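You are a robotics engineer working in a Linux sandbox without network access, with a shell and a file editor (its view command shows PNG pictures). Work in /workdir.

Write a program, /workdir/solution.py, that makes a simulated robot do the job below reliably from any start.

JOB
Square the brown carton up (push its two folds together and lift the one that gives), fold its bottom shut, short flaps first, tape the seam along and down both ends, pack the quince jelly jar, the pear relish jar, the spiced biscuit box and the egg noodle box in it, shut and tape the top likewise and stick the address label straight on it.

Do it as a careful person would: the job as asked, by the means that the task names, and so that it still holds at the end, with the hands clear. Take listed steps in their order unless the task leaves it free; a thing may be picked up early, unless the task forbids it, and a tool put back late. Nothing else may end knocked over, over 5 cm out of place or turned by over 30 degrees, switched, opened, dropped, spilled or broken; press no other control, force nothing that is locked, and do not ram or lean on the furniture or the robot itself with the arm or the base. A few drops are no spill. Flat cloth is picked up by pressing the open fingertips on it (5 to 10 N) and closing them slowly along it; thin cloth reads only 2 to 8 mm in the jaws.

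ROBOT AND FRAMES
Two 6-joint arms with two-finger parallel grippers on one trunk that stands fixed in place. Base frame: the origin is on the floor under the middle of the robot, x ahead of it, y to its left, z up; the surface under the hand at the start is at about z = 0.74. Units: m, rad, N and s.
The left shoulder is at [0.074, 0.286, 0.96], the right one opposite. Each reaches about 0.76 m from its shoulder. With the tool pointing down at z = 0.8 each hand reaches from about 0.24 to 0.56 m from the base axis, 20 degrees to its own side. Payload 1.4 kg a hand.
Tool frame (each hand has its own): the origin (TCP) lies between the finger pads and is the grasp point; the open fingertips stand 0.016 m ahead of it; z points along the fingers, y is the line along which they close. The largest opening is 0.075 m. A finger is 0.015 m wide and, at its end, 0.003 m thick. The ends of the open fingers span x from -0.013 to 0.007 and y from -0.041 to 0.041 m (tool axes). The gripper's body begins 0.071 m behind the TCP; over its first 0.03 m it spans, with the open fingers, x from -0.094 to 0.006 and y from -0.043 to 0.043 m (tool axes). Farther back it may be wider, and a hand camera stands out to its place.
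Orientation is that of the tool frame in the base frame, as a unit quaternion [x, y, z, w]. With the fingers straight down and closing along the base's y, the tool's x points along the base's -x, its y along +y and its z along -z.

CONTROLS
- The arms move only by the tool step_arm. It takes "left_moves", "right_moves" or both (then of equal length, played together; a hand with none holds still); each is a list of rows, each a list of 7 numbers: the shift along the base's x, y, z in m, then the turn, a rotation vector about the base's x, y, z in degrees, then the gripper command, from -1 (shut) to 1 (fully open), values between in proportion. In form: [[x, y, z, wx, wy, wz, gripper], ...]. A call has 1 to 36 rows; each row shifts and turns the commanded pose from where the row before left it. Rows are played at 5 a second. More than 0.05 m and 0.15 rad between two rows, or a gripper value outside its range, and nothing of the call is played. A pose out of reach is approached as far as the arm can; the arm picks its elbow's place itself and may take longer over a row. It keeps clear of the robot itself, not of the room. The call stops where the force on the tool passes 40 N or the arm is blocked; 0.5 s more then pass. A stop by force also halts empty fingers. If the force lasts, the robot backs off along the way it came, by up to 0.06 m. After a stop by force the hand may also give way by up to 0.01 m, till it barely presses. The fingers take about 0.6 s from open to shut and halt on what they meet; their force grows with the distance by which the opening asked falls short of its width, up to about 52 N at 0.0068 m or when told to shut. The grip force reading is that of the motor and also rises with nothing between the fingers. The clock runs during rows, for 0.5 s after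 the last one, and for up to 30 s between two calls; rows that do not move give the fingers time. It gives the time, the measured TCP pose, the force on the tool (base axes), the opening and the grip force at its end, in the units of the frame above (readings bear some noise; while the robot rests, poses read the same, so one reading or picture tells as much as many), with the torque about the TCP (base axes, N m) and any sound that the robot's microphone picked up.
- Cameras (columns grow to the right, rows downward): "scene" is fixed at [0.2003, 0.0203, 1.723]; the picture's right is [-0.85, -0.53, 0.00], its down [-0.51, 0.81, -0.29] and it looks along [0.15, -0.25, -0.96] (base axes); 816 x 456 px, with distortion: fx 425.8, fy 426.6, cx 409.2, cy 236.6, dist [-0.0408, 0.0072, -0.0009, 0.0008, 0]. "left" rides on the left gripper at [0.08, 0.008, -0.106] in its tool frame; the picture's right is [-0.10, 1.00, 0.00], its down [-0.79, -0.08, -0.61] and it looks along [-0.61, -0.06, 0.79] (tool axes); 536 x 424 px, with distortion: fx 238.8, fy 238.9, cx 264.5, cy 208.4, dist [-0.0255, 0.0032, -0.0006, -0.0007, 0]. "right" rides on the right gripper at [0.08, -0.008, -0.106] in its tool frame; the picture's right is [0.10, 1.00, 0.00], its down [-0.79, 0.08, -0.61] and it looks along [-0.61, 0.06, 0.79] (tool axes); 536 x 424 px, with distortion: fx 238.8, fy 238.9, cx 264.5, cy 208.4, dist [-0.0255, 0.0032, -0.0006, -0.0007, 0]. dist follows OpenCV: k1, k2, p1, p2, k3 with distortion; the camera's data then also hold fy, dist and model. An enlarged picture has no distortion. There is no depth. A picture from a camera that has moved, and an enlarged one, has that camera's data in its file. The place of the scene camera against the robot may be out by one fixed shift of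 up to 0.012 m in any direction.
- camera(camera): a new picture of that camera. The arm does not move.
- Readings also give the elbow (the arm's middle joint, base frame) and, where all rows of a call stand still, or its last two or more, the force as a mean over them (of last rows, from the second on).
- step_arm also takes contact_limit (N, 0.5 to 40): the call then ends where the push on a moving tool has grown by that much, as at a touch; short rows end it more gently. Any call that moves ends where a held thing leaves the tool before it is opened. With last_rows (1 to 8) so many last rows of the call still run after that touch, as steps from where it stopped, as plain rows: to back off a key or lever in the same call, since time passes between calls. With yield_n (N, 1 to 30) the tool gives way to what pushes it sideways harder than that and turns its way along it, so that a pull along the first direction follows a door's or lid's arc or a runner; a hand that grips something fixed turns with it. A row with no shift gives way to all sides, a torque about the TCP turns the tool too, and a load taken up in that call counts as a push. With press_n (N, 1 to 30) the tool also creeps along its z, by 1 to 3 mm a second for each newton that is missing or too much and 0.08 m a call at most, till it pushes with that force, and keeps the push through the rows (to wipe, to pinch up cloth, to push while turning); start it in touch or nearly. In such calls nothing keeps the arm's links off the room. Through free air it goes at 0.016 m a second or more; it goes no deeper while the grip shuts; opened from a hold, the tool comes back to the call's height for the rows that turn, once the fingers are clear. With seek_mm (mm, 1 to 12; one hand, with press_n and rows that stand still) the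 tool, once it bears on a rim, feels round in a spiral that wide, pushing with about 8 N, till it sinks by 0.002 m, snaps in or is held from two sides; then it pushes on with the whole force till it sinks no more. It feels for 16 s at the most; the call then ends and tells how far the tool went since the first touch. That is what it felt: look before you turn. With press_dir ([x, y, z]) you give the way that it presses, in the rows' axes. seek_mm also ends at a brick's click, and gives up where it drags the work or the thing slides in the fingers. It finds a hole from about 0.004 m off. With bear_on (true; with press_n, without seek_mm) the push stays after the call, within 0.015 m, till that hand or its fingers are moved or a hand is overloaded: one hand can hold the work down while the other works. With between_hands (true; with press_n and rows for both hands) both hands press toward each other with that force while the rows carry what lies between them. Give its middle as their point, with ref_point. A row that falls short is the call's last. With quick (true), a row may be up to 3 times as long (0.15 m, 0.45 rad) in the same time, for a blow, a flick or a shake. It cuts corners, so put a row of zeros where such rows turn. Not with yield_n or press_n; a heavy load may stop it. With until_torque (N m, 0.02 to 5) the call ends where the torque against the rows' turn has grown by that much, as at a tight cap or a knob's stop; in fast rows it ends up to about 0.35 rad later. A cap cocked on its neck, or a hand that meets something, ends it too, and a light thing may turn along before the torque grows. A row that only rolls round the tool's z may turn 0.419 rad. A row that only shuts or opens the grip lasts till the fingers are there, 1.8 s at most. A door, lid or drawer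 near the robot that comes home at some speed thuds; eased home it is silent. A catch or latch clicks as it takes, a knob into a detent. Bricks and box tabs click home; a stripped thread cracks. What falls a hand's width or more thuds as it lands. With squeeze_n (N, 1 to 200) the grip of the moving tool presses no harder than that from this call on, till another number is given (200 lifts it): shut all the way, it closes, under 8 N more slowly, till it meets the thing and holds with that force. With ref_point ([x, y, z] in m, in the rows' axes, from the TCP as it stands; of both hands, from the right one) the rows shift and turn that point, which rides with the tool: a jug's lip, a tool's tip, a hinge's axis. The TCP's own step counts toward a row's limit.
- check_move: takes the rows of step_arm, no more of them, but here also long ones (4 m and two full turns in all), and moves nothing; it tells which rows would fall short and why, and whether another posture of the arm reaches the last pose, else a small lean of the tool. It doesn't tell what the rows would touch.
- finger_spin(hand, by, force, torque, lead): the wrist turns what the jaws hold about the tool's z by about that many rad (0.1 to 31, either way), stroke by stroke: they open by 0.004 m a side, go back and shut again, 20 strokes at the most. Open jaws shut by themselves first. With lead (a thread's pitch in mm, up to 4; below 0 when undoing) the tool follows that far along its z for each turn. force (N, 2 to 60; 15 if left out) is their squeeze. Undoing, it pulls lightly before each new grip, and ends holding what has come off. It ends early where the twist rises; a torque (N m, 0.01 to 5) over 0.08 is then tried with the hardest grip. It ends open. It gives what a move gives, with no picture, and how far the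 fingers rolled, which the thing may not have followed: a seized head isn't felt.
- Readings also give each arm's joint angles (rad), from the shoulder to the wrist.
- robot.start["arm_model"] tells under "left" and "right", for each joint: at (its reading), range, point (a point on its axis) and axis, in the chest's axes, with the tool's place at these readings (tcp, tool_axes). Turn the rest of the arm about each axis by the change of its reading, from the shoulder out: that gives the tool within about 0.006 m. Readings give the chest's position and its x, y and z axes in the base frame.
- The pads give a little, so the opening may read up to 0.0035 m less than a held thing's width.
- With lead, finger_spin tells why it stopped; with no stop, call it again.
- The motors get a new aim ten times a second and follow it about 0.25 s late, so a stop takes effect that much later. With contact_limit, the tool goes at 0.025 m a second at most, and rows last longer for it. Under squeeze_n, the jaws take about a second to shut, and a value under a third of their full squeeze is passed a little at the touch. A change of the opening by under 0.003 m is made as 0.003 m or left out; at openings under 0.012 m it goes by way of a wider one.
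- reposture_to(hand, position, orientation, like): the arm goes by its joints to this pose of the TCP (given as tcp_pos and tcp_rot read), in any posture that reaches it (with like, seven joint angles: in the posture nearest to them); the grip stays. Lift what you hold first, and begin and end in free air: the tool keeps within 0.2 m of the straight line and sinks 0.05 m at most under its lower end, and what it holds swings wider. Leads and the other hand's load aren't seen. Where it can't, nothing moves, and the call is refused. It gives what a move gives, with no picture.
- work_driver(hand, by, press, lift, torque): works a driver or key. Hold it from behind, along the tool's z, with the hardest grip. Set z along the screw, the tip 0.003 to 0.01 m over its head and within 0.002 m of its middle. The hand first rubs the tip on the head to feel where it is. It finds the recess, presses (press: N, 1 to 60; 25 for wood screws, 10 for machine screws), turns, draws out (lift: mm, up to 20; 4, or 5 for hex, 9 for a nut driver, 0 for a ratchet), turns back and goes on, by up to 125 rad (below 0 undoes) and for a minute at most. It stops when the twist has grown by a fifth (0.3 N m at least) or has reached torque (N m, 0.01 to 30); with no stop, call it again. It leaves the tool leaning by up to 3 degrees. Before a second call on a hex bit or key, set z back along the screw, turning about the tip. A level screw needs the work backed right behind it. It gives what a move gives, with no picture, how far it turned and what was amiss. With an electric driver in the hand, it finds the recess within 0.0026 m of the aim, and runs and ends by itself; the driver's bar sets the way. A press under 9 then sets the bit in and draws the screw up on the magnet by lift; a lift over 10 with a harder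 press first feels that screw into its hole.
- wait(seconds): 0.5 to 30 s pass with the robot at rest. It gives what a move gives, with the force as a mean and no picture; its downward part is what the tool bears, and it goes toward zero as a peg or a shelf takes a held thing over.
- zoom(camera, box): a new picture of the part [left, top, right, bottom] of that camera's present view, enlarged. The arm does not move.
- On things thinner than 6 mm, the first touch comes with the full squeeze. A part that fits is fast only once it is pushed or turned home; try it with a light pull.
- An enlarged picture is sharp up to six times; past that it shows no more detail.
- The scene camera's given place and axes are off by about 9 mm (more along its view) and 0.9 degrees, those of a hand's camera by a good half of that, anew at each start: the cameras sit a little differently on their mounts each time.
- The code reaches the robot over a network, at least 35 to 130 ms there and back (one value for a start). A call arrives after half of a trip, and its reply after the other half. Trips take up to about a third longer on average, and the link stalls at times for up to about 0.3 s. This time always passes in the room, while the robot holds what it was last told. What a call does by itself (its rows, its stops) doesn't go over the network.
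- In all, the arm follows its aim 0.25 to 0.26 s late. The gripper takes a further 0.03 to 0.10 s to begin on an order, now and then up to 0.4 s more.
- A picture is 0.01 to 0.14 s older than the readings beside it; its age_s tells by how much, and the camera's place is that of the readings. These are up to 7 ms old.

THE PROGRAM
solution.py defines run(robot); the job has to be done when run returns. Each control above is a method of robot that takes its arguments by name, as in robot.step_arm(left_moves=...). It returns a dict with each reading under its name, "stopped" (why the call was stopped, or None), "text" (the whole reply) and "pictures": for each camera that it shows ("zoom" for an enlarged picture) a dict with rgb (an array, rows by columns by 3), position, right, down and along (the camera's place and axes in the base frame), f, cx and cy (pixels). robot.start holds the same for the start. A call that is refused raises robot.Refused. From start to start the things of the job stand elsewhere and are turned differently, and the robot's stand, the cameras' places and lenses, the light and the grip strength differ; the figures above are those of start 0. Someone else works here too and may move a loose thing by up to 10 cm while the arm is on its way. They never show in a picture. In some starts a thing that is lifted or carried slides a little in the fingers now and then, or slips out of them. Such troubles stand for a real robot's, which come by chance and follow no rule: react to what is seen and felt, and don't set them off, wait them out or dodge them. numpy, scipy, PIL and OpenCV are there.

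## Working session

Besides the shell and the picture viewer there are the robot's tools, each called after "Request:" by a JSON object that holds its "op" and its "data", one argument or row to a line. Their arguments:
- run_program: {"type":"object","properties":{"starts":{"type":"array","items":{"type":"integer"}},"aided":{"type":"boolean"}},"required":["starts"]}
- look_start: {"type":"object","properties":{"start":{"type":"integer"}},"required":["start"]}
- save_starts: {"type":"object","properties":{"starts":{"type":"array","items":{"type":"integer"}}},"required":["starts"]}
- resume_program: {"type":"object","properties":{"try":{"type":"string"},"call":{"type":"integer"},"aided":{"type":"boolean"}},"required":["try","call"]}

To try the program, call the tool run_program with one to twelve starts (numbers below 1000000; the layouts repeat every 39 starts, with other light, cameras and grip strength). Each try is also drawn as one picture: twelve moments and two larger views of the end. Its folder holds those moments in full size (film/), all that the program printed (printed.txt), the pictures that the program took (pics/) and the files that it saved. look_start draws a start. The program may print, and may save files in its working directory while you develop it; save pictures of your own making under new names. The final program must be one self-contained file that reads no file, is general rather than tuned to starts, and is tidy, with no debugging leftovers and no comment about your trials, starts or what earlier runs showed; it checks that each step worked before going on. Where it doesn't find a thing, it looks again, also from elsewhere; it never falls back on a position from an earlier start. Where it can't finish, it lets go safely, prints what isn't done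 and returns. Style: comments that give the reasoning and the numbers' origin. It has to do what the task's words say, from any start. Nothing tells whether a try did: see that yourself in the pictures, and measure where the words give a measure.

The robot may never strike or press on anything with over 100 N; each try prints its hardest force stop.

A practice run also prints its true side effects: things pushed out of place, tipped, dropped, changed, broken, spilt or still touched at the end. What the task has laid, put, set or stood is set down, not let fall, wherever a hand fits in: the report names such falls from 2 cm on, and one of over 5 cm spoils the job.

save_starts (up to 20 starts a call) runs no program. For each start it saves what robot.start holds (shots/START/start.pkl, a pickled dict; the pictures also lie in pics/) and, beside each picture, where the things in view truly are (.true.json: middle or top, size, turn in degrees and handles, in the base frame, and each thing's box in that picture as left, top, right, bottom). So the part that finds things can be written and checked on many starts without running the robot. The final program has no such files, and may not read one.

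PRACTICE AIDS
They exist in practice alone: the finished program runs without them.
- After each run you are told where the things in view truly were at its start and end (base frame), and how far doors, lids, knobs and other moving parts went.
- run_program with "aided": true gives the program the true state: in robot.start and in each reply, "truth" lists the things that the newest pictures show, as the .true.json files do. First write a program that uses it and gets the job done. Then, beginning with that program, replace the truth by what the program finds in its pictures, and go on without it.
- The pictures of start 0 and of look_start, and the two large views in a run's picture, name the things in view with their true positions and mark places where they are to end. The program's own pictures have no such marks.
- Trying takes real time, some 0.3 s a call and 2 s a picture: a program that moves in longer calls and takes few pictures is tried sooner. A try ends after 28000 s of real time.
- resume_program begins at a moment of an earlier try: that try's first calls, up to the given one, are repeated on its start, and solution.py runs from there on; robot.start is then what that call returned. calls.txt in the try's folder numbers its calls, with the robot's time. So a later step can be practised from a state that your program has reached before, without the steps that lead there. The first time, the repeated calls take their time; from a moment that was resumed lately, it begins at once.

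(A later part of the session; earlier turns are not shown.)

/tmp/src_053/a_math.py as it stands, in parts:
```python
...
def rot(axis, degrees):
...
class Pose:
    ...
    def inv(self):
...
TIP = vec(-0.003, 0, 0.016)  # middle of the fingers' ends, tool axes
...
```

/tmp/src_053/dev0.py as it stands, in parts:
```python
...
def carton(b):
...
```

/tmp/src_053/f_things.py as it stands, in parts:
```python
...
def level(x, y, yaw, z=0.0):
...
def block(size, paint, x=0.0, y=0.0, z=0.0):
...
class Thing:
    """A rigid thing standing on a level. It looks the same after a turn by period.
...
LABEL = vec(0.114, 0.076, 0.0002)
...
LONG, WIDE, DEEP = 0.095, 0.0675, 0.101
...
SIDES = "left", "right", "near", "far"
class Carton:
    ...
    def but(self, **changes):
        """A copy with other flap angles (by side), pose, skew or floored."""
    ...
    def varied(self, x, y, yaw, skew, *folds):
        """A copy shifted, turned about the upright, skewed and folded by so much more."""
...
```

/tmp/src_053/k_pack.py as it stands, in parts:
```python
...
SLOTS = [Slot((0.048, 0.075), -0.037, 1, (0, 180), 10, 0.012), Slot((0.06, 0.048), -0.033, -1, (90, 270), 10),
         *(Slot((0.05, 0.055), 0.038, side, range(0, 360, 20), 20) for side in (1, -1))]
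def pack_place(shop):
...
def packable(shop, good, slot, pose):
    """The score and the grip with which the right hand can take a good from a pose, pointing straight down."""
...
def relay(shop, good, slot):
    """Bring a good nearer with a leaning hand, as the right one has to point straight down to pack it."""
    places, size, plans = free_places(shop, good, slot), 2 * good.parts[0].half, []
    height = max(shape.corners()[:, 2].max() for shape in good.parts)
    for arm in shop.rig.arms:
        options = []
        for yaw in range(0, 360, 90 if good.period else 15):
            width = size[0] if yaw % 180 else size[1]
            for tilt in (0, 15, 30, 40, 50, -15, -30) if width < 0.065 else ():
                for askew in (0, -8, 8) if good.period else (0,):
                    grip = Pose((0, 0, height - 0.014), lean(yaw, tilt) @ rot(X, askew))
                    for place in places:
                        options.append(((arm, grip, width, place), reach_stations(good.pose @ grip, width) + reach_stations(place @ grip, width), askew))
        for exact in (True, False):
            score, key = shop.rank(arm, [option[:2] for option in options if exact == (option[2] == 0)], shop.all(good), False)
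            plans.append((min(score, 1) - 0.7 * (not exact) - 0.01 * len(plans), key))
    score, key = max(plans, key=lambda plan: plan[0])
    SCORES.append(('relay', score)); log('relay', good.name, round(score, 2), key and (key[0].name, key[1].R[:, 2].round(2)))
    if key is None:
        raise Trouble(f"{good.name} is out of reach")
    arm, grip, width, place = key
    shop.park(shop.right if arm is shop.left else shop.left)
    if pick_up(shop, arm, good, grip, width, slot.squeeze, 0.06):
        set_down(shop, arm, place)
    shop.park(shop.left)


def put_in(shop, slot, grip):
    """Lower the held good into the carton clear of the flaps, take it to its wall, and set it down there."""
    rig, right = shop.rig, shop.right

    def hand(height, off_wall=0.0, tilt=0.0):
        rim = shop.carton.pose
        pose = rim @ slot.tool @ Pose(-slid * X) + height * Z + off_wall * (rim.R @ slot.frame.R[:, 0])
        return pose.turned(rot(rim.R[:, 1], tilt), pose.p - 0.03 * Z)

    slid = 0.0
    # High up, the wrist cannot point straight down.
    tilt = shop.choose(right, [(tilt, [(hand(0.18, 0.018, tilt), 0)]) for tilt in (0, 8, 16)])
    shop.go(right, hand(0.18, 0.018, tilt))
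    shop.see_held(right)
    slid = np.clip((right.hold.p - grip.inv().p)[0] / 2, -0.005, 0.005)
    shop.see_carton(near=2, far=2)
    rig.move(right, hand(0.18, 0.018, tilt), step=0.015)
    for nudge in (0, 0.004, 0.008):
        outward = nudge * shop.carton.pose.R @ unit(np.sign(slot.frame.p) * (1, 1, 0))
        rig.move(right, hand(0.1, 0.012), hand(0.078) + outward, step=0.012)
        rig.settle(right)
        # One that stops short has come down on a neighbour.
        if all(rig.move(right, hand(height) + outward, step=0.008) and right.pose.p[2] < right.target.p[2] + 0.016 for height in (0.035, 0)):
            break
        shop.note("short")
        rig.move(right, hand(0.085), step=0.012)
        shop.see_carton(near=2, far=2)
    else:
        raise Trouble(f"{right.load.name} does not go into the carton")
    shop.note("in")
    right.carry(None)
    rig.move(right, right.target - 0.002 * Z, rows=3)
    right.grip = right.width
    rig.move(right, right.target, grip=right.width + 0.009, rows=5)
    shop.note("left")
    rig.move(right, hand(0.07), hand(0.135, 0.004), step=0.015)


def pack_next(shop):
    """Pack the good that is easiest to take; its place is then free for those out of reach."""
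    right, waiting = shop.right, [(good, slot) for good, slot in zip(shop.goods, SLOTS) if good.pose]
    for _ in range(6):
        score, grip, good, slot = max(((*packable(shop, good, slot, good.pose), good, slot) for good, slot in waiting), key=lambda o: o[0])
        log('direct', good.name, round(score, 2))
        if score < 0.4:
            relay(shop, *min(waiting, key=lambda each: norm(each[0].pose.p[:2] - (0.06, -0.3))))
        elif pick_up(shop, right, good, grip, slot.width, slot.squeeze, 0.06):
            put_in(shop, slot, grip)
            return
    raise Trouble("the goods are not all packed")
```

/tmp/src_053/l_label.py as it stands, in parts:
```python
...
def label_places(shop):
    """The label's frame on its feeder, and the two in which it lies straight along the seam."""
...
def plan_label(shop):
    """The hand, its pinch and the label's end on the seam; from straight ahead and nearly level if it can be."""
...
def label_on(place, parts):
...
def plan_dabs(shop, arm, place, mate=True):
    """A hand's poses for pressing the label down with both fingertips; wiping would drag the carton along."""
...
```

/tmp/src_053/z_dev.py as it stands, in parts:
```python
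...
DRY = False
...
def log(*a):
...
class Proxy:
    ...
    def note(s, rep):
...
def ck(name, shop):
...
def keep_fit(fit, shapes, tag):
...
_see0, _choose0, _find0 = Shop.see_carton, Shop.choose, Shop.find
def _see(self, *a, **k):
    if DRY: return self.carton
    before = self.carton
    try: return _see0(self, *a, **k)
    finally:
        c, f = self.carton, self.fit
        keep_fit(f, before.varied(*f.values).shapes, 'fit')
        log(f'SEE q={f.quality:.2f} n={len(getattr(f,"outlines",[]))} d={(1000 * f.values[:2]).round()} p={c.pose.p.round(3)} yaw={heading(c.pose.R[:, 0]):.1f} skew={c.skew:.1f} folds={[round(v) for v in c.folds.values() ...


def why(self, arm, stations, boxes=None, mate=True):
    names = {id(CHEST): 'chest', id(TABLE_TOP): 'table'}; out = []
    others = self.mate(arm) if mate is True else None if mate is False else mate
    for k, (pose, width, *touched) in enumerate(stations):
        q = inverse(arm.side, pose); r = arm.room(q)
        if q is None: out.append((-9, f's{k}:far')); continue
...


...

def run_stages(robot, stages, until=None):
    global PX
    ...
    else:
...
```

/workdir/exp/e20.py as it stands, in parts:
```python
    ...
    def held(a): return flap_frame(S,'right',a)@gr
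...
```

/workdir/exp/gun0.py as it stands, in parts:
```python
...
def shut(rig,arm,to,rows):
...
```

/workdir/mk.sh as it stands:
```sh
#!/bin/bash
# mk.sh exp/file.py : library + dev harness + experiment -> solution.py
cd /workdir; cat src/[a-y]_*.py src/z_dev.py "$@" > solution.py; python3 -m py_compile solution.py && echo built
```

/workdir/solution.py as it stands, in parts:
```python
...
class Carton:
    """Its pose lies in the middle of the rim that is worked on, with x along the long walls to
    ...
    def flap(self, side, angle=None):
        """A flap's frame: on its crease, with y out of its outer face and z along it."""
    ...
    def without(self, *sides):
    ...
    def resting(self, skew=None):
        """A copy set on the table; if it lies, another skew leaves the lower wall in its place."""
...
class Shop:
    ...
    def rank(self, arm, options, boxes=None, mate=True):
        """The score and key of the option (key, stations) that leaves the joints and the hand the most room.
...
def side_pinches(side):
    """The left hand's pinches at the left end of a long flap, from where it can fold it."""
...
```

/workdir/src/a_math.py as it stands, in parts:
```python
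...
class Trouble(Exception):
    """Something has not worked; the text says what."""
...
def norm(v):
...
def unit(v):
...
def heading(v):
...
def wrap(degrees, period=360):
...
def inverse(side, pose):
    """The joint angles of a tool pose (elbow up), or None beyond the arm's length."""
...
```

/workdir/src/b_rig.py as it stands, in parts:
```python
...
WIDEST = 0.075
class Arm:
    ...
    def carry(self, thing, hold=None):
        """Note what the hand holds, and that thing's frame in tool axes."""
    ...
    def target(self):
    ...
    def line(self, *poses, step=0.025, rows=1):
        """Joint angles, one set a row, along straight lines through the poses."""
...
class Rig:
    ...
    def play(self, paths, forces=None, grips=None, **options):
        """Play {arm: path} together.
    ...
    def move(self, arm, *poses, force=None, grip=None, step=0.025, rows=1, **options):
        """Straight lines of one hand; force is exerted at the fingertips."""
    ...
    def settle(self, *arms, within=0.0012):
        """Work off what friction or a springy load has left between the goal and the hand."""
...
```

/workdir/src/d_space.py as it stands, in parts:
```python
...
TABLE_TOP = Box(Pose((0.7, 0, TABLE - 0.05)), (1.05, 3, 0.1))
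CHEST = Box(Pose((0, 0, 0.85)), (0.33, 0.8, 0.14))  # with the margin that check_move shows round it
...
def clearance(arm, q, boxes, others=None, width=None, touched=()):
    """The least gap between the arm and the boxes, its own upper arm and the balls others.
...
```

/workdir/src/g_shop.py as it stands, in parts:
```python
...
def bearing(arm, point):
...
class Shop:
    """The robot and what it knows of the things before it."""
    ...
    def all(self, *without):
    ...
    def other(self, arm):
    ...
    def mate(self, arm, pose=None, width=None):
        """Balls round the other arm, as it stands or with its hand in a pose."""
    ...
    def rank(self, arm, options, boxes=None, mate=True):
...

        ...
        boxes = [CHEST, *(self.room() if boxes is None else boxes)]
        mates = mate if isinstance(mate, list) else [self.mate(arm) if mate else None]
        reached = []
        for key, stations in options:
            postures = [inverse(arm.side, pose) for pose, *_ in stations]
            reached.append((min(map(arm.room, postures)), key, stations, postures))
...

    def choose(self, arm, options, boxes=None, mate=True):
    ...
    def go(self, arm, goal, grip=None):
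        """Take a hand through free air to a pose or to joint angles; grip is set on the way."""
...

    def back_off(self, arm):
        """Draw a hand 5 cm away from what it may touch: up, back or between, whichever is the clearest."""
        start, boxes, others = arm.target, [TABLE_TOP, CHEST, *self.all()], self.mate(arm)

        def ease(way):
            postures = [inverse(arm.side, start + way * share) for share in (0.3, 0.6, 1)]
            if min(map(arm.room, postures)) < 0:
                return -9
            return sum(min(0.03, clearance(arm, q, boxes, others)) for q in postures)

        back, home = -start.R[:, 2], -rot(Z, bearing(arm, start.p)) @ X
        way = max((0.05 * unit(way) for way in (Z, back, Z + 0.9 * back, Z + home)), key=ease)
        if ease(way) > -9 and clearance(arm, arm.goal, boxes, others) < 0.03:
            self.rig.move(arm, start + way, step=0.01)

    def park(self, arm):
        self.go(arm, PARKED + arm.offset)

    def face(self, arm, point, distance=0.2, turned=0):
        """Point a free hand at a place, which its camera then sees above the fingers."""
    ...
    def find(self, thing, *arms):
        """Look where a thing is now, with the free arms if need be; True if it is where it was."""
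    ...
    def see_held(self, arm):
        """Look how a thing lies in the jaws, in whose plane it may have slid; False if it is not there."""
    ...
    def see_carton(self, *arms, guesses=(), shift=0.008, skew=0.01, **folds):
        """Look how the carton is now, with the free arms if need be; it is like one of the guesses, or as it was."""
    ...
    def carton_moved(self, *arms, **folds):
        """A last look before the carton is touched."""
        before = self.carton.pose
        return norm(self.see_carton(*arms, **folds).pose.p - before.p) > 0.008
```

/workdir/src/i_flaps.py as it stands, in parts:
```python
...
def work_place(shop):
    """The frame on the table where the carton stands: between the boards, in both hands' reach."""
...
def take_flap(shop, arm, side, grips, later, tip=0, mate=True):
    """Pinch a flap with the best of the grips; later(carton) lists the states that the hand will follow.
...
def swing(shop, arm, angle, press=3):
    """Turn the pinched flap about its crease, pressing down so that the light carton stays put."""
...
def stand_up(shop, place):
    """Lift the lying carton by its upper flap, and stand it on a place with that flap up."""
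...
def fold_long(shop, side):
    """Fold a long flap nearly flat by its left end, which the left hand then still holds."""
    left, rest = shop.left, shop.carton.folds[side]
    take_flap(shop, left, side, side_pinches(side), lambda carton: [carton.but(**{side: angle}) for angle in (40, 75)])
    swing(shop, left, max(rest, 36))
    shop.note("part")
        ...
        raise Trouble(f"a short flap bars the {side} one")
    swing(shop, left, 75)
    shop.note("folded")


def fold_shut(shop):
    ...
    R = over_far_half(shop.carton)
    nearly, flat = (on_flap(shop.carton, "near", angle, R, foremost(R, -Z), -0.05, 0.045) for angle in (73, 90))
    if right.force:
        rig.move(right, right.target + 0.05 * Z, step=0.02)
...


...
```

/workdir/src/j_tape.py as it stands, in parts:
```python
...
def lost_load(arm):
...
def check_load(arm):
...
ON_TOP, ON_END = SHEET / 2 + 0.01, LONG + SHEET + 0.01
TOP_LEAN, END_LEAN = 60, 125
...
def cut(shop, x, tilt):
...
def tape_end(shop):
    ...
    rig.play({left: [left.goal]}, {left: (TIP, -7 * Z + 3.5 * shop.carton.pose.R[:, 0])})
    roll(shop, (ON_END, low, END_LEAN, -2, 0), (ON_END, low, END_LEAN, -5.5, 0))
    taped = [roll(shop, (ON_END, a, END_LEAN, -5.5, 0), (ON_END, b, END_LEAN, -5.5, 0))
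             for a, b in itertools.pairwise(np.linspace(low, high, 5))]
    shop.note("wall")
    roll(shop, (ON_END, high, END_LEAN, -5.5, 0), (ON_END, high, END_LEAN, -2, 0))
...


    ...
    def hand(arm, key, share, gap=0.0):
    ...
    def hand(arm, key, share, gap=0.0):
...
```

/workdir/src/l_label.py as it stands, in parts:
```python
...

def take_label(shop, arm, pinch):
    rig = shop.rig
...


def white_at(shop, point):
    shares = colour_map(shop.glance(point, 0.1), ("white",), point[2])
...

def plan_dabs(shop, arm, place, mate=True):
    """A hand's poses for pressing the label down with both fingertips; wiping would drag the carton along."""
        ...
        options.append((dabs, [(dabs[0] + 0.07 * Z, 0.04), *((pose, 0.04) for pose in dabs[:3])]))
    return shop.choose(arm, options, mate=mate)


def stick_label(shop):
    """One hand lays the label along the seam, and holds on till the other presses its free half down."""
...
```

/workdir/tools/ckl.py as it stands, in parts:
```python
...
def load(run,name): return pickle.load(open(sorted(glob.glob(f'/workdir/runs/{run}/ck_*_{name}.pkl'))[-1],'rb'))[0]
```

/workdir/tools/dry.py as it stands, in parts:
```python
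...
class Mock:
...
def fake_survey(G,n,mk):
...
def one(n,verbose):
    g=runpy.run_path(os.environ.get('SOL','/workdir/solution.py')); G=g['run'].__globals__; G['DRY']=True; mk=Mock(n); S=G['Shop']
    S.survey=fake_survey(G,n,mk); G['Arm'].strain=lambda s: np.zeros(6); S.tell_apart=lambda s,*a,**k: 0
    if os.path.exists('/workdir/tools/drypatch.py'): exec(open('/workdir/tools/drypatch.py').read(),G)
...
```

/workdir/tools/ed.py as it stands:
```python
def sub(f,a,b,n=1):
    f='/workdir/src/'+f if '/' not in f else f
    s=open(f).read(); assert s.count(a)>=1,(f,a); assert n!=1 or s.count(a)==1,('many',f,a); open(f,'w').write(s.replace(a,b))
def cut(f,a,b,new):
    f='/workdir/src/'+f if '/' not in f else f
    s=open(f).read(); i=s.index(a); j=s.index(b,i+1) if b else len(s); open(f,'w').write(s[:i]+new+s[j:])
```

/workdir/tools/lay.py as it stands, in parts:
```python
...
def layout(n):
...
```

```bash
cd /workdir; python3 - <<'E'
exec(open('/workdir/tools/ed.py').read())
F='j_tape.py'
sub(F,'''    roll(shop, (ON_END, low, END_LEAN, -2, 0), (ON_END, low, END_LEAN, -5.5, 0))
    taped = [roll(shop, (ON_END, a, END_LEAN, -5.5, 0), (ON_END, b, END_LEAN, -5.5, 0))
             for a, b in itertools.pairwise(np.linspace(low, high, 5))]
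''','''    taped = [roll(shop, (ON_END, low, END_LEAN, -2, 0), (ON_END, low, END_LEAN, -5.5, 0))]
    taped += [roll(shop, (ON_END, a, END_LEAN, -5.5, 0), (ON_END, b, END_LEAN, -5.5, 0))
              for a, b in itertools.pairwise(np.linspace(low, high, 5))]
''')
F='g_shop.py'
cut(F,'    def back_off(self','    def park(self','''    def back_off(self, arm):
        """Draw a hand away from what it may touch: up, back or between, whichever is the clearest."""
        boxes, others = [TABLE_TOP, CHEST, *self.all()], self.mate(arm)

        def ease(way):
            postures = [inverse(arm.side, arm.target + way * share) for share in (0.3, 0.6, 1)]
            if min(map(arm.room, postures)) < 0:
                return -9
            return sum(min(0.03, clearance(arm, q, boxes, others)) for q in postures)

        for wanted in (0.04, 0.015, 0.015, 0.015):
            back, home = -arm.target.R[:, 2], -rot(Z, bearing(arm, arm.target.p)) @ X
            way = max((0.04 * unit(way) for way in (Z, back, Z + 0.9 * back, Z + home)), key=ease)
            if ease(way) == -9 or clearance(arm, arm.goal, boxes, others) > wanted:
                return
            self.rig.move(arm, arm.target + way, step=0.01)

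''')
F='k_pack.py'
sub(F,'''    shop.see_held(right)
    slid =''','''    check_load(right)
    shop.see_held(right)
    slid =''')
sub(F,'''        # One that stops short has come down on a neighbour.
        if all(rig.move(right, hand(height) + outward, step=0.008) and right.pose.p[2] < right.target.p[2] + 0.016 for height in (0.035, 0)):
            break
''','''        if sinks(hand(0.035) + outward) and sinks(hand(0) + outward):
            break
''')
sub(F,'''    slid = 0.0
''','''    def sinks(pose):
        """One that stops short has come down on a neighbour."""
        rig.move(right, pose, step=0.008)
        return right.pose.p[2] < pose.p[2] + 0.016

    slid = 0.0
''')
sub(F,'''    shop.note("in")
''','''    shop.note("in")
    check_load(right)
''')
cut(F,'def pack_next',None,'''def pack_next(shop):
    """Pack the good that is easiest to take; its place is then free for those out of reach."""
    right, waiting = shop.right, [(good, slot) for good, slot in zip(shop.goods, SLOTS) if good.pose]
    for _ in range(6 if waiting else 0):
        score, grip, good, slot = max(((*packable(shop, good, slot, good.pose), good, slot) for good, slot in waiting), key=lambda o: o[0])
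        log('direct', good.name, round(score, 2))
        if score < 0.4:
            relay(shop, *min(waiting, key=lambda each: norm(each[0].pose.p[:2] - (0.06, -0.3))))
        elif pick_up(shop, right, good, grip, slot.width, slot.squeeze, 0.06):
            put_in(shop, slot, grip)
            return
    if waiting:
        raise Trouble("the goods are not all packed")


def find_goods(shop):
    for good in shop.goods:
        if good.pose:
            shop.find(good, shop.left)
''')
sub(F,'''    shop.park(shop.right if arm is shop.left else shop.left)''','''    shop.park(shop.other(arm))''')
F='l_label.py'
cut(F,'def take_label','def white_at','')
sub(F,'''def plan_dabs(shop, arm, place, mate=True):''','''def dab_options(place):''')
sub(F,'''    return shop.choose(arm, options, mate=mate)
''','''    return options
''')
cut(F,'def stick_label',None,'''OVER = 0.045 * Z + 0.01 * X  # drawn a little backward as it comes down, the drooping half spreads out and does not stub


def take_label(shop):
    """Pinch the label off its feeder, and hold it over the seam."""
    rig = shop.rig
    if not shop.label_plan or not shop.label_plan[0].load:
        shop.see_carton()
        shop.find(shop.feeder)
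        arm, pinch, _ = shop.label_plan = plan_label(shop)
        shop.park(shop.other(arm))
        for _ in range(4):
            shop.go(arm, label_places(shop)[0] @ (pinch.meeting - 0.03 * pinch.ahead + 0.015 * Z), grip=0.024)
            if shop.find(shop.feeder):
                break
        fed = label_places(shop)[0]
        rig.move(arm, fed @ (pinch.meeting - 0.028 * pinch.ahead), step=0.012)
        rig.settle(arm)
        rig.move(arm, fed @ pinch.meeting, step=0.008)
        rig.settle(arm)
        rig.move(arm, arm.target, grip=0.008, rows=4)
        rig.move(arm, fed @ pinch.shut, grip=0, rows=5, squeeze_n=25)
        shop.note("label", fed.p)
        rig.move(arm, fed @ (pinch.shut - 0.02 * pinch.ahead + 0.09 * Z), step=0.01)
        arm.carry(Thing("the label", [block((*LABEL[:2], 0.03), None, z=-0.04)], None), pinch.shut.inv())
        arm.source, arm.girth = None, arm.width
    arm, pinch, end = shop.label_plan
    place = label_places(shop)[1][end]
    shop.go(arm, place @ (pinch.shut + OVER + 0.015 * Z))
    shop.note("over")
    arm.held = arm.held[:0]
    if not white_at(shop, place @ (0.02 * Z)):
        arm.carry(None)
        raise Trouble("the label is not in the hand")


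def lay_label(shop):
    """One hand lays the label along the seam, and holds on till the other presses its free half down."""
    rig, (holder, pinch, end) = shop.rig, shop.label_plan
    if not holder.load:
        return
    presser, place = shop.other(holder), label_places(shop)[1][end]
    shop.go(holder, place @ (pinch.shut + OVER + 0.015 * Z))
    dabs = shop.choose(presser, dab_options(place), mate=[shop.mate(presser, place @ pinch.shut)])
    shop.go(presser, dabs[0] + 0.07 * Z, grip=0.04)
    shop.see_carton()
    aim = place = label_places(shop)[1][end]
    for _ in range(4):
        rig.move(holder, aim @ (pinch.shut + OVER), aim @ pinch.shut, step=0.01)
        rig.settle(holder, within=0.002)
        label = label_on(place, pinch.halves)
        shop.find(label)
        off = place.inv() @ label.pose
        if norm(off.p) < 0.008 and abs(heading(off.R[:, 0])) < 2:
            break
        aim = place @ label.pose.inv() @ aim
    dab = shop.choose(presser, dab_options(label.pose))[0]
    rig.move(presser, dab + 0.015 * Z, dab, step=0.012)
    rig.move(presser, dab, force=-3 * Z, rows=2)
    holder.carry(None)
    rig.play({holder: holder.line(holder.target - 0.2 * pinch.rise, rows=4), presser: [presser.goal]},
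             {presser: (TIP, -9 * Z)}, {holder: 0.008})
    shop.note("tacked")
    rig.move(holder, holder.target - 0.04 * aim.R @ pinch.ahead, step=0.006)
    shop.park(holder)
    rig.move(presser, presser.target + 0.015 * Z, rows=3)
    rig.move(presser, presser.target + 0.055 * Z, step=0.015)


def press_label(shop):
    """Dab the label down all over, and see that it lies straight."""
    rig, (holder, _, end) = shop.rig, shop.label_plan
    presser = shop.other(holder)

    def seen():
        shop.see_carton()
        label = label_on(label_places(shop)[1][end], [block(LABEL, "white")])
        shop.find(label, presser)
        return label.pose

    dabs = shop.choose(presser, dab_options(seen()))
    shop.go(presser, dabs[1] + 0.04 * Z, grip=0.04)
    for pose in dabs[1:] + dabs[:1]:
        rig.move(presser, pose + 0.025 * Z, pose, step=0.012)
        rig.move(presser, pose, force=-9 * Z, rows=3)
        rig.move(presser, pose + 0.015 * Z, rows=3)
    rig.move(presser, presser.target + 0.065 * Z, step=0.015)
    askew = wrap(heading(seen().R[:, 0]) - heading(shop.carton.pose.R[:, 0]), 180)
    shop.note("stuck")
    if abs(askew) > 5:
        raise Trouble("the label is stuck on askew")
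''')
open('/workdir/src/m_job.py','w').write('''

# ---------------------------------------------------------------- the job
# Every step starts from the state that it finds, so one that breaks off is simply begun again
# once the hands are clear and the things have been looked at.

def stand_to_fold(shop):
    stand_up(shop, work_place(shop))


def stand_to_pack(shop):
    stand_up(shop, pack_place(shop))


def park_both(shop):
    for arm in shop.rig.arms:
        shop.park(arm)


FOLDING = [start_folds, fold_shut]
TAPING = [tape_seam, tape_end, lay_gun_down, turn_endwise, turn_round, tape_end, lay_gun_down]
JOB = [("find the things", [Shop.survey]),
       ("square the carton up", [open_carton, stand_to_fold, square_up]),
       ("fold its bottom shut", FOLDING),
       ("tape its bottom", TAPING),
       ("turn it over", [lay_over, stand_to_pack]),
       ("pack the goods", [find_goods] + [pack_next] * len(SLOTS)),
       ("fold its top shut", FOLDING),
       ("tape its top", TAPING),
       ("put the tape gun back", [return_gun]),
       ("stick the label on", [take_label, lay_label, press_label]),
       ("take the hands away", [park_both])]
ATTEMPTS = 6


def clear_hands(shop):
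    """Stop pressing, let go of flaps, draw both hands back, and put down what they carry."""
    rig = shop.rig
    # The jaws get a second to show if they still hold their load.
    rig.play({arm: [arm.q] * 5 for arm in rig.arms},
             grips={arm: min(WIDEST, arm.width + 0.014) for arm in rig.arms if not arm.load})
    for arm in rig.arms:
        arm.pinch = None
        if lost_load(arm):
            thing, fell = arm.load, arm.pose @ arm.hold
            thing.pose = level(*fell.p[:2], heading(fell.R[:, 0]), thing.floor)
            arm.carry(None)
            if thing in shop.goods and (np.abs(shop.carton.pose.inv() @ fell.p) < (LONG, WIDE, 9)).all():
                print(f"{thing.name} has fallen into the carton")
                thing.pose = None
    for arm in sorted(rig.arms, key=lambda arm: -arm.pose.p[2]):
        shop.back_off(arm)
    for arm in sorted(rig.arms, key=lambda arm: bool(arm.load)):
        if arm.load and arm.source:
            set_down(shop, arm, arm.source)
        shop.park(arm)


def take_stock(shop):
    """Look at all that a trouble may have changed."""
    if shop.carton:
        free = [arm for arm in shop.rig.arms if not arm.load]
        skew = 0.01 if shop.carton.floored else 5
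        shop.see_carton(guesses=shop.maybe, shift=0.015, skew=skew, **dict.fromkeys(SIDES, 6))
        if free:
            shop.face(free[0], shop.carton.pose.p, 0.2)
        shop.see_carton(*free, guesses=[shop.carton, *(guess.but(pose=shop.carton.pose) for guess in shop.maybe
                                                       if guess.lying == shop.carton.lying)], skew=skew, **dict.fromkeys(SIDES, 6))
        find_goods(shop)
        park_both(shop)


def carry_out(shop, step):
    """Do a step, again if need be; True if it has worked."""
    shop.maybe = []
    for attempt in range(ATTEMPTS):
        try:
            if attempt:
                clear_hands(shop)
                take_stock(shop)
            step(shop)
            return True
        except (Trouble, shop.rig.robot.Refused) as trouble:
            print(f"{step.__name__}: {trouble}")
            troubled(shop)
    return False


def run(robot):
    shop = Shop(robot)
    for number, (_, job_steps) in enumerate(JOB):
        if not all(carry_out(shop, step) for step in job_steps):
            print("Not done:", "; ".join(name for name, _ in JOB[number:]))
            carry_out(shop, clear_hands)
            return
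    print("The job is done.")
''')
# ---- dev harness
F='z_dev.py'
cut(F,'def run_stages',None,'''def troubled(shop):
    if DRY: raise
    log('TROUBLE', traceback.format_exc()[-330:].replace('\\n', ' | '))
    if shop.carton: shop.note('trouble')
_carry0, _run0 = carry_out, run
UNTIL = None


def carry_out(shop, step):
    try: ok = _carry0(shop, step)
    except Exception:
        if DRY: raise
        log(traceback.format_exc()); print('CRASH in', step.__name__, traceback.format_exc()[-300:]); raise SystemExit
    ck(step.__name__, shop)
    if step.__name__ == UNTIL: raise SystemExit
    return ok


def run(robot):
    global PX
    PX = Proxy(robot)
    try: _run0(PX)
    except SystemExit: pass
    print(f'call {PX.n} t={PX.t:.0f}')
''')
sub(F,'''    before = self.carton
    try: return _see0(self, *a, **k)
    finally:
        c, f = self.carton, self.fit
        keep_fit(f, before.varied(*f.values).shapes, 'fit')
        log(f'SEE q={f.quality:.2f} n={len(getattr(f,"outlines",[]))} d={(1000 * f.values[:2]).round()}''','''    before, t0 = self.carton, time.process_time()
    try: return _see0(self, *a, **k)
    finally:
        c, f = self.carton, self.fit
        keep_fit(f, f.carton.shapes, 'fit')
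        log(f'SEE q={f.quality:.2f} n={len(getattr(f,"outlines",[]))} {time.process_time() - t0:.0f}s d={(1000 * (c.pose.p - before.pose.p)[:2]).round()}''')
sub(F,'''    if DRY: return self.carton
''','''    if DRY:
        self.carton = (k.get('guesses') or [self.carton])[0]; return self.carton
''')
sub(F,'''    others = self.mate(arm) if mate is True else None if mate is False else mate
    for k, (pose, width, *touched) in enumerate(stations):
''','''    mates = mate if isinstance(mate, list) else [self.mate(arm) if mate else None]
    for k, (pose, width, *touched) in enumerate(stations):
        others = mates[k % len(mates)]
''')
E
cat > tools/drypatch.py <<'E'
_pu=pick_up
def pick_up(shop,arm,thing,grip,width,*a):
    arm.mock_w=width; return _pu(shop,arm,thing,grip,width,*a)
_sd=set_down
def set_down(shop,arm,*a,**k):
    r=_sd(shop,arm,*a,**k); arm.mock_w=0.003; return r
_pi=put_in
def put_in(shop,*a,**k):
    r=_pi(shop,*a,**k); shop.right.mock_w=0.003; return r
white_at=lambda *a: True
_ro=roll
def roll(*a): _ro(*a); return True
JOB[0][1][0]=Shop.survey
E
sed -i "s/; S.tell_apart=lambda s,\*a,\*\*k: 0//" tools/dry.py; : > exp/s1.py; ./mk.sh exp/s1.py; export OMP_NUM_THREADS=1; time LOW=0.5 python3 tools/dry.py 0 9 16 28
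```

```text
built
ok 4 of 4 time 1131
<take_flap:1681 take_short:1750> median 0.76 worst 0.09(0) 0.09(9) 0.09(16) 0.09(28) 0.68(0)
<take_flap:1681 fold_long:1888> median 1.0 worst -0.48(0) 0.74(0) 0.79(9) 0.9(28) 1.0(0)
real	0m49.946s
user	1m31.510s
sys	0m0.144s
```

```bash
cd /workdir; export OMP_NUM_THREADS=1; python3 tools/dry.py -v 0 | grep "choose" | grep "fold_long\|take_flap\|hold_longs\|brace\|lay_label\|press_label" | cut -c1-200; python3 - <<'E'
exec(open('/workdir/tools/lay.py').read().split("if __name__")[0])
for n in range(39):
    o=layout(n)
    if 'B' in o: print(n, o['B'].p[:2].round(3), round(heading(o['B'].R[:,0])), end=' | ')
E
```

```text
choose r 1.17 #10/18 az=-12 tilt=48 x=[ 0.1  1.  -0.1] 0.0s  <take_flap:1681>
choose r 1.02 #13/30 az=-40 tilt=10 x=[-0.8  0.6 -0.2] 0.1s  <take_flap:1681>
choose l 1.07 #35/42 az=-90 tilt=55 x=[-0.   0.6 -0.8] 0.0s  <take_flap:1681>
choose r 0.09 #12/30 az=0 tilt=10 x=[-1.  -0.  -0.2] 0.0s s3:touch8 0.001, s3:touch10 0.014, s3:touch9 0.015 <take_flap:1681>
choose l 1.00 #9/20 az=-90 tilt=80 x=[-0.   0.2 -1. ] 0.0s  <take_flap:1681>
choose l 1.02 #8/20 az=-90 tilt=80 x=[-0.   0.2 -1. ] 0.0s  <take_flap:1681>
choose l 1.24 #1/4 az=-90 tilt=55 x=[-0.   0.6 -0.8] 0.0s  <hold_longs:1950>
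choose l 1.34 #9/24 az=-90 tilt=45 x=[-1. -0.  0.] 0.0s  <brace:2150>
choose l 1.34 #9/24 az=-90 tilt=45 x=[-1.  0.  0.] 0.0s  <brace:2150>
choose r 1.23 #9/18 az=0 tilt=47 x=[ 0. -1.  0.] 0.0s  <take_flap:1681>
choose r 1.02 #13/30 az=-81 tilt=10 x=[-0.1  1.  -0.2] 0.0s  <take_flap:1681>
choose r 0.68 #0/30 az=0 tilt=0 x=[-1. -0.  0.] 0.0s s3:touch5 0.008, s3:touch7 0.009, s3:touch6 0.019 <take_flap:1681>
choose l -0.48 #17/20 az=-90 tilt=70 x=[-0.   0.3 -0.9] 0.0s s3:white -0.006, s3:black -0.004, s3:touch7 0.001 <take_flap:1681>
choose l 0.74 #4/20 az=-90 tilt=60 x=[-0.   0.5 -0.9] 0.0s s3:white 0.009, s3:touch7 0.011, s3:touch5 0.013 <take_flap:1681>
choose l 1.20 #1/4 az=-90 tilt=55 x=[-0.   0.6 -0.8] 0.0s  <hold_longs:1950>
choose l 1.34 #9/24 az=-90 tilt=45 x=[-1. -0.  0.] 0.0s  <brace:2150>
choose l 1.34 #9/24 az=-90 tilt=45 x=[-1.  0.  0.] 0.0s  <brace:2150>
choose r 1.22 #23/32 az=90 tilt=50 x=[0.  0.6 0.8] 0.0s  <lay_label:2563>
choose r 1.22 #23/32 az=90 tilt=50 x=[0.  0.6 0.8] 0.0s  <lay_label:2576>
choose r 1.40 #10/32 az=-0 tilt=20 x=[-0.9  0.  -0.3] 0.0s  <press_label:2600>
0 [0.434 0.026] -88 | 1 [0.482 0.188] -95 | 2 [0.534 0.001] -100 | 3 [0.436 0.053] -90 | 4 [0.428 0.194] -91 | 6 [0.528 0.099] 99 | 7 [0.443 0.137] -88 | 8 [0.502 0.042] -89 | 9 [0.486 0.085] -86 | 10 [0.498 0.172] -89 | 12 [0.441 0.167] -93 | 13 [0.484 0.133] -86 | 14 [0.535 0.118] -94 | 15 [ 0.496 -0.027] -92 | 16 [ 0.526 -0.031] -90 | 17 [0.528 0.118] -93 | 18 [0.384 0.118] -92 | 19 [0.501 0.132] -90 | 20 [0.44  0.136] -83 | 21 [0.433 0.138] -86 | 22 [0.483 0.026] -91 | 23 [ 0.394 -0.024] -89 | 24 [ 0.486 -0.029] -93 | 26 [0.44  0.027] -91 | 27 [0.494 0.045] -86 | 28 [0.491 0.079] -95 | 29 [0.478 0.08 ] -90 | 30 [0.499 0.041] -91 | 31 [0.485 0.203] -96 | 32 [0.431 0.13 ] -93 | 33 [0.445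 0.037] -87 | 34 [0.492 0.195] -88 | 35 [0.428 0.177] -89 | 37 [0.44  0.197] -91 | 38 [0.437 0.018] -98 | 
```

```bash
cd /workdir; cat > tools/geo.py <<'E'
exec(open('/workdir/tools/dry.py').read().split("def one(")[0])
g=runpy.run_path('/workdir/solution.py'); G=g['run'].__globals__; G['DRY']=True
G['Arm'].strain=lambda s: np.zeros(6)
def shop_of(n):
    mk=Mock(n); s=G['Shop'](mk); fake_survey(G,n,mk)(s); return s
globals().update({k:v for k,v in G.items() if not k.startswith('__') and k not in('run','log')})
E
cat > /tmp/t1.py <<'E'
exec(open('/workdir/tools/geo.py').read())
for n in (0,23,38,26,33,6,3,22,18,11,15,16,2):
    s=shop_of(n)
    for g_ in s.goods: g_.pose=None
    w=work_place(s); out=f'{n:2d} w={w.p[:2].round(2)} '
    for dx,dy,ang in ((0,0,75),(0,0,68),(0,0,62),(0,-.03,75),(0,-.03,68),(-.03,0,75),(.03,0,75)):
        c=Carton(w+(dx,dy,0),0,True).resting().but(left=90,right=90); r=[]
        for side in('near','far'):
            sts=[c.but(**{side:a}) for a in(0,40,ang)]
            r.append(s.rank(s.left,[(gp,[(st.flap(side)@gp,0 if i else .036,*st.without(side)) for i,st in enumerate(sts)]) for gp in side_pinches(side)],mate=False)[0]); c=c.but(near=90)
        out+=f'| {r[0]:5.2f} {r[1]:5.2f} '
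    print(out)
E
export OMP_NUM_THREADS=1; python3 /tmp/t1.py
```

```text
 0 w=[ 0.42 -0.23] | -0.48  0.74 |  0.64  1.06 |  1.00  1.17 | -0.18  0.91 |  0.64  1.09 | -0.50  0.91 | -0.45  0.74 
23 w=[ 0.42 -0.28] | -0.52  0.74 |  0.64  1.01 |  1.00  1.05 | -0.23  0.66 |  0.64  0.79 | -0.53  0.74 | -0.50  0.27 
38 w=[ 0.42 -0.24] | -0.49  0.74 |  0.64  1.06 |  1.00  1.17 | -0.37  0.91 |  0.64  1.07 | -0.51  0.91 | -0.46  0.74 
26 w=[ 0.42 -0.23] | -0.48  0.76 |  0.64  1.06 |  1.00  1.17 | -0.26  0.91 |  0.64  1.08 | -0.48  0.91 | -0.45  0.74 
33 w=[ 0.42 -0.22] | -0.46  0.90 |  0.64  1.06 |  1.01  1.17 |  0.06  1.02 |  0.64  1.11 | -0.06  0.91 | -0.42  0.74 
 6 w=[ 0.43 -0.18] | -0.17  0.74 |  0.45  1.06 |  0.55  1.17 |  0.09  0.91 |  0.52  1.07 | -0.33  0.74 |  0.06  0.37 
 3 w=[ 0.42 -0.21] | -0.44  0.74 |  0.64  1.06 |  1.00  1.17 | -0.23  0.91 |  0.64  1.08 | -0.47  0.91 | -0.40  0.74 
22 w=[ 0.42 -0.23] |  0.37  0.95 |  1.06  1.11 |  1.13  1.19 |  0.64  1.02 |  1.06  1.11 |  1.02  1.02 | -0.45  0.91 
18 w=[ 0.42 -0.18] | -0.05  0.91 |  0.64  1.06 |  1.02  1.17 |  0.64  1.02 |  1.02  1.12 | -0.05  0.91 | -0.03  0.91 
11 w=[ 0.42 -0.25] |  0.37 -0.08 |  0.46  1.07 |  0.53  1.19 |  0.63  0.17 |  0.64  1.09 |  0.19  0.40 |  0.64  0.57 
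15 w=[ 0.42 -0.28] |  1.02  1.02 |  1.11  1.11 |  1.13  1.19 |  1.02  1.02 |  1.11  1.12 |  1.02  1.02 | -0.51  0.24 
16 w=[ 0.43 -0.29] |  1.02  1.02 |  1.11  1.12 |  1.13  1.20 |  1.02  1.02 |  1.11  1.12 |  1.02  1.02 |  0.55 -0.18 
 2 w=[ 0.45 -0.24] |  1.02  1.02 |  1.11  1.12 |  1.13  1.19 |  1.02  1.02 |  1.11  1.12 |  1.02  1.02 |  0.00  0.52 
```

```bash
cd /workdir; python3 - <<'E'
exec(open('/workdir/tools/ed.py').read())
F='i_flaps.py'
sub(F,'''    left, rest = shop.left, shop.carton.folds[side]
    take_flap(shop, left, side, side_pinches(side), lambda carton: [carton.but(**{side: angle}) for angle in (40, 75)])
''','''    left, rest, grips = shop.left, shop.carton.folds[side], side_pinches(side)
    # The farther it is folded, the lower the wrist comes down over the label's feeder.
    options = [(grip, [(shop.carton.flap(side, 75) @ grip, 0, *shop.carton.without(side))]) for grip in grips]
    end = 75 if shop.rank(left, options)[0] > 0.6 else 67
    take_flap(shop, left, side, grips, lambda carton: [carton.but(**{side: angle}) for angle in (40, end)])
''')
sub(F,'''    swing(shop, left, 75)
''','''    swing(shop, left, end)
''')
sub(F,'''-0.05, 0.045) for angle in (73, 90))''','''-0.05, 0.045)
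                    for angle in (shop.carton.folds["near"] - 2, 90))''')
E
./mk.sh exp/s1.py; export OMP_NUM_THREADS=1; time LOW=0.5 python3 tools/dry.py 1 2 5 15 18 25 31 33; free -m
```

```text
built
ok 8 of 8 time 1157
<take_flap:1681 take_short:1750> median 0.68 worst -0.34(31) 0.09(1) 0.09(2) 0.09(5) 0.09(15)
relay median 1.0 worst 0.05(25) 1.0(1) 1.0(1) 1.0(1) 1.0(1)
               total        used        free      shared  buff/cache   available
Mem:            3984         358        3521          13         335        3626
Swap:              0           0           0
real	1m41.417s
user	3m16.278s
sys	0m0.108s
```

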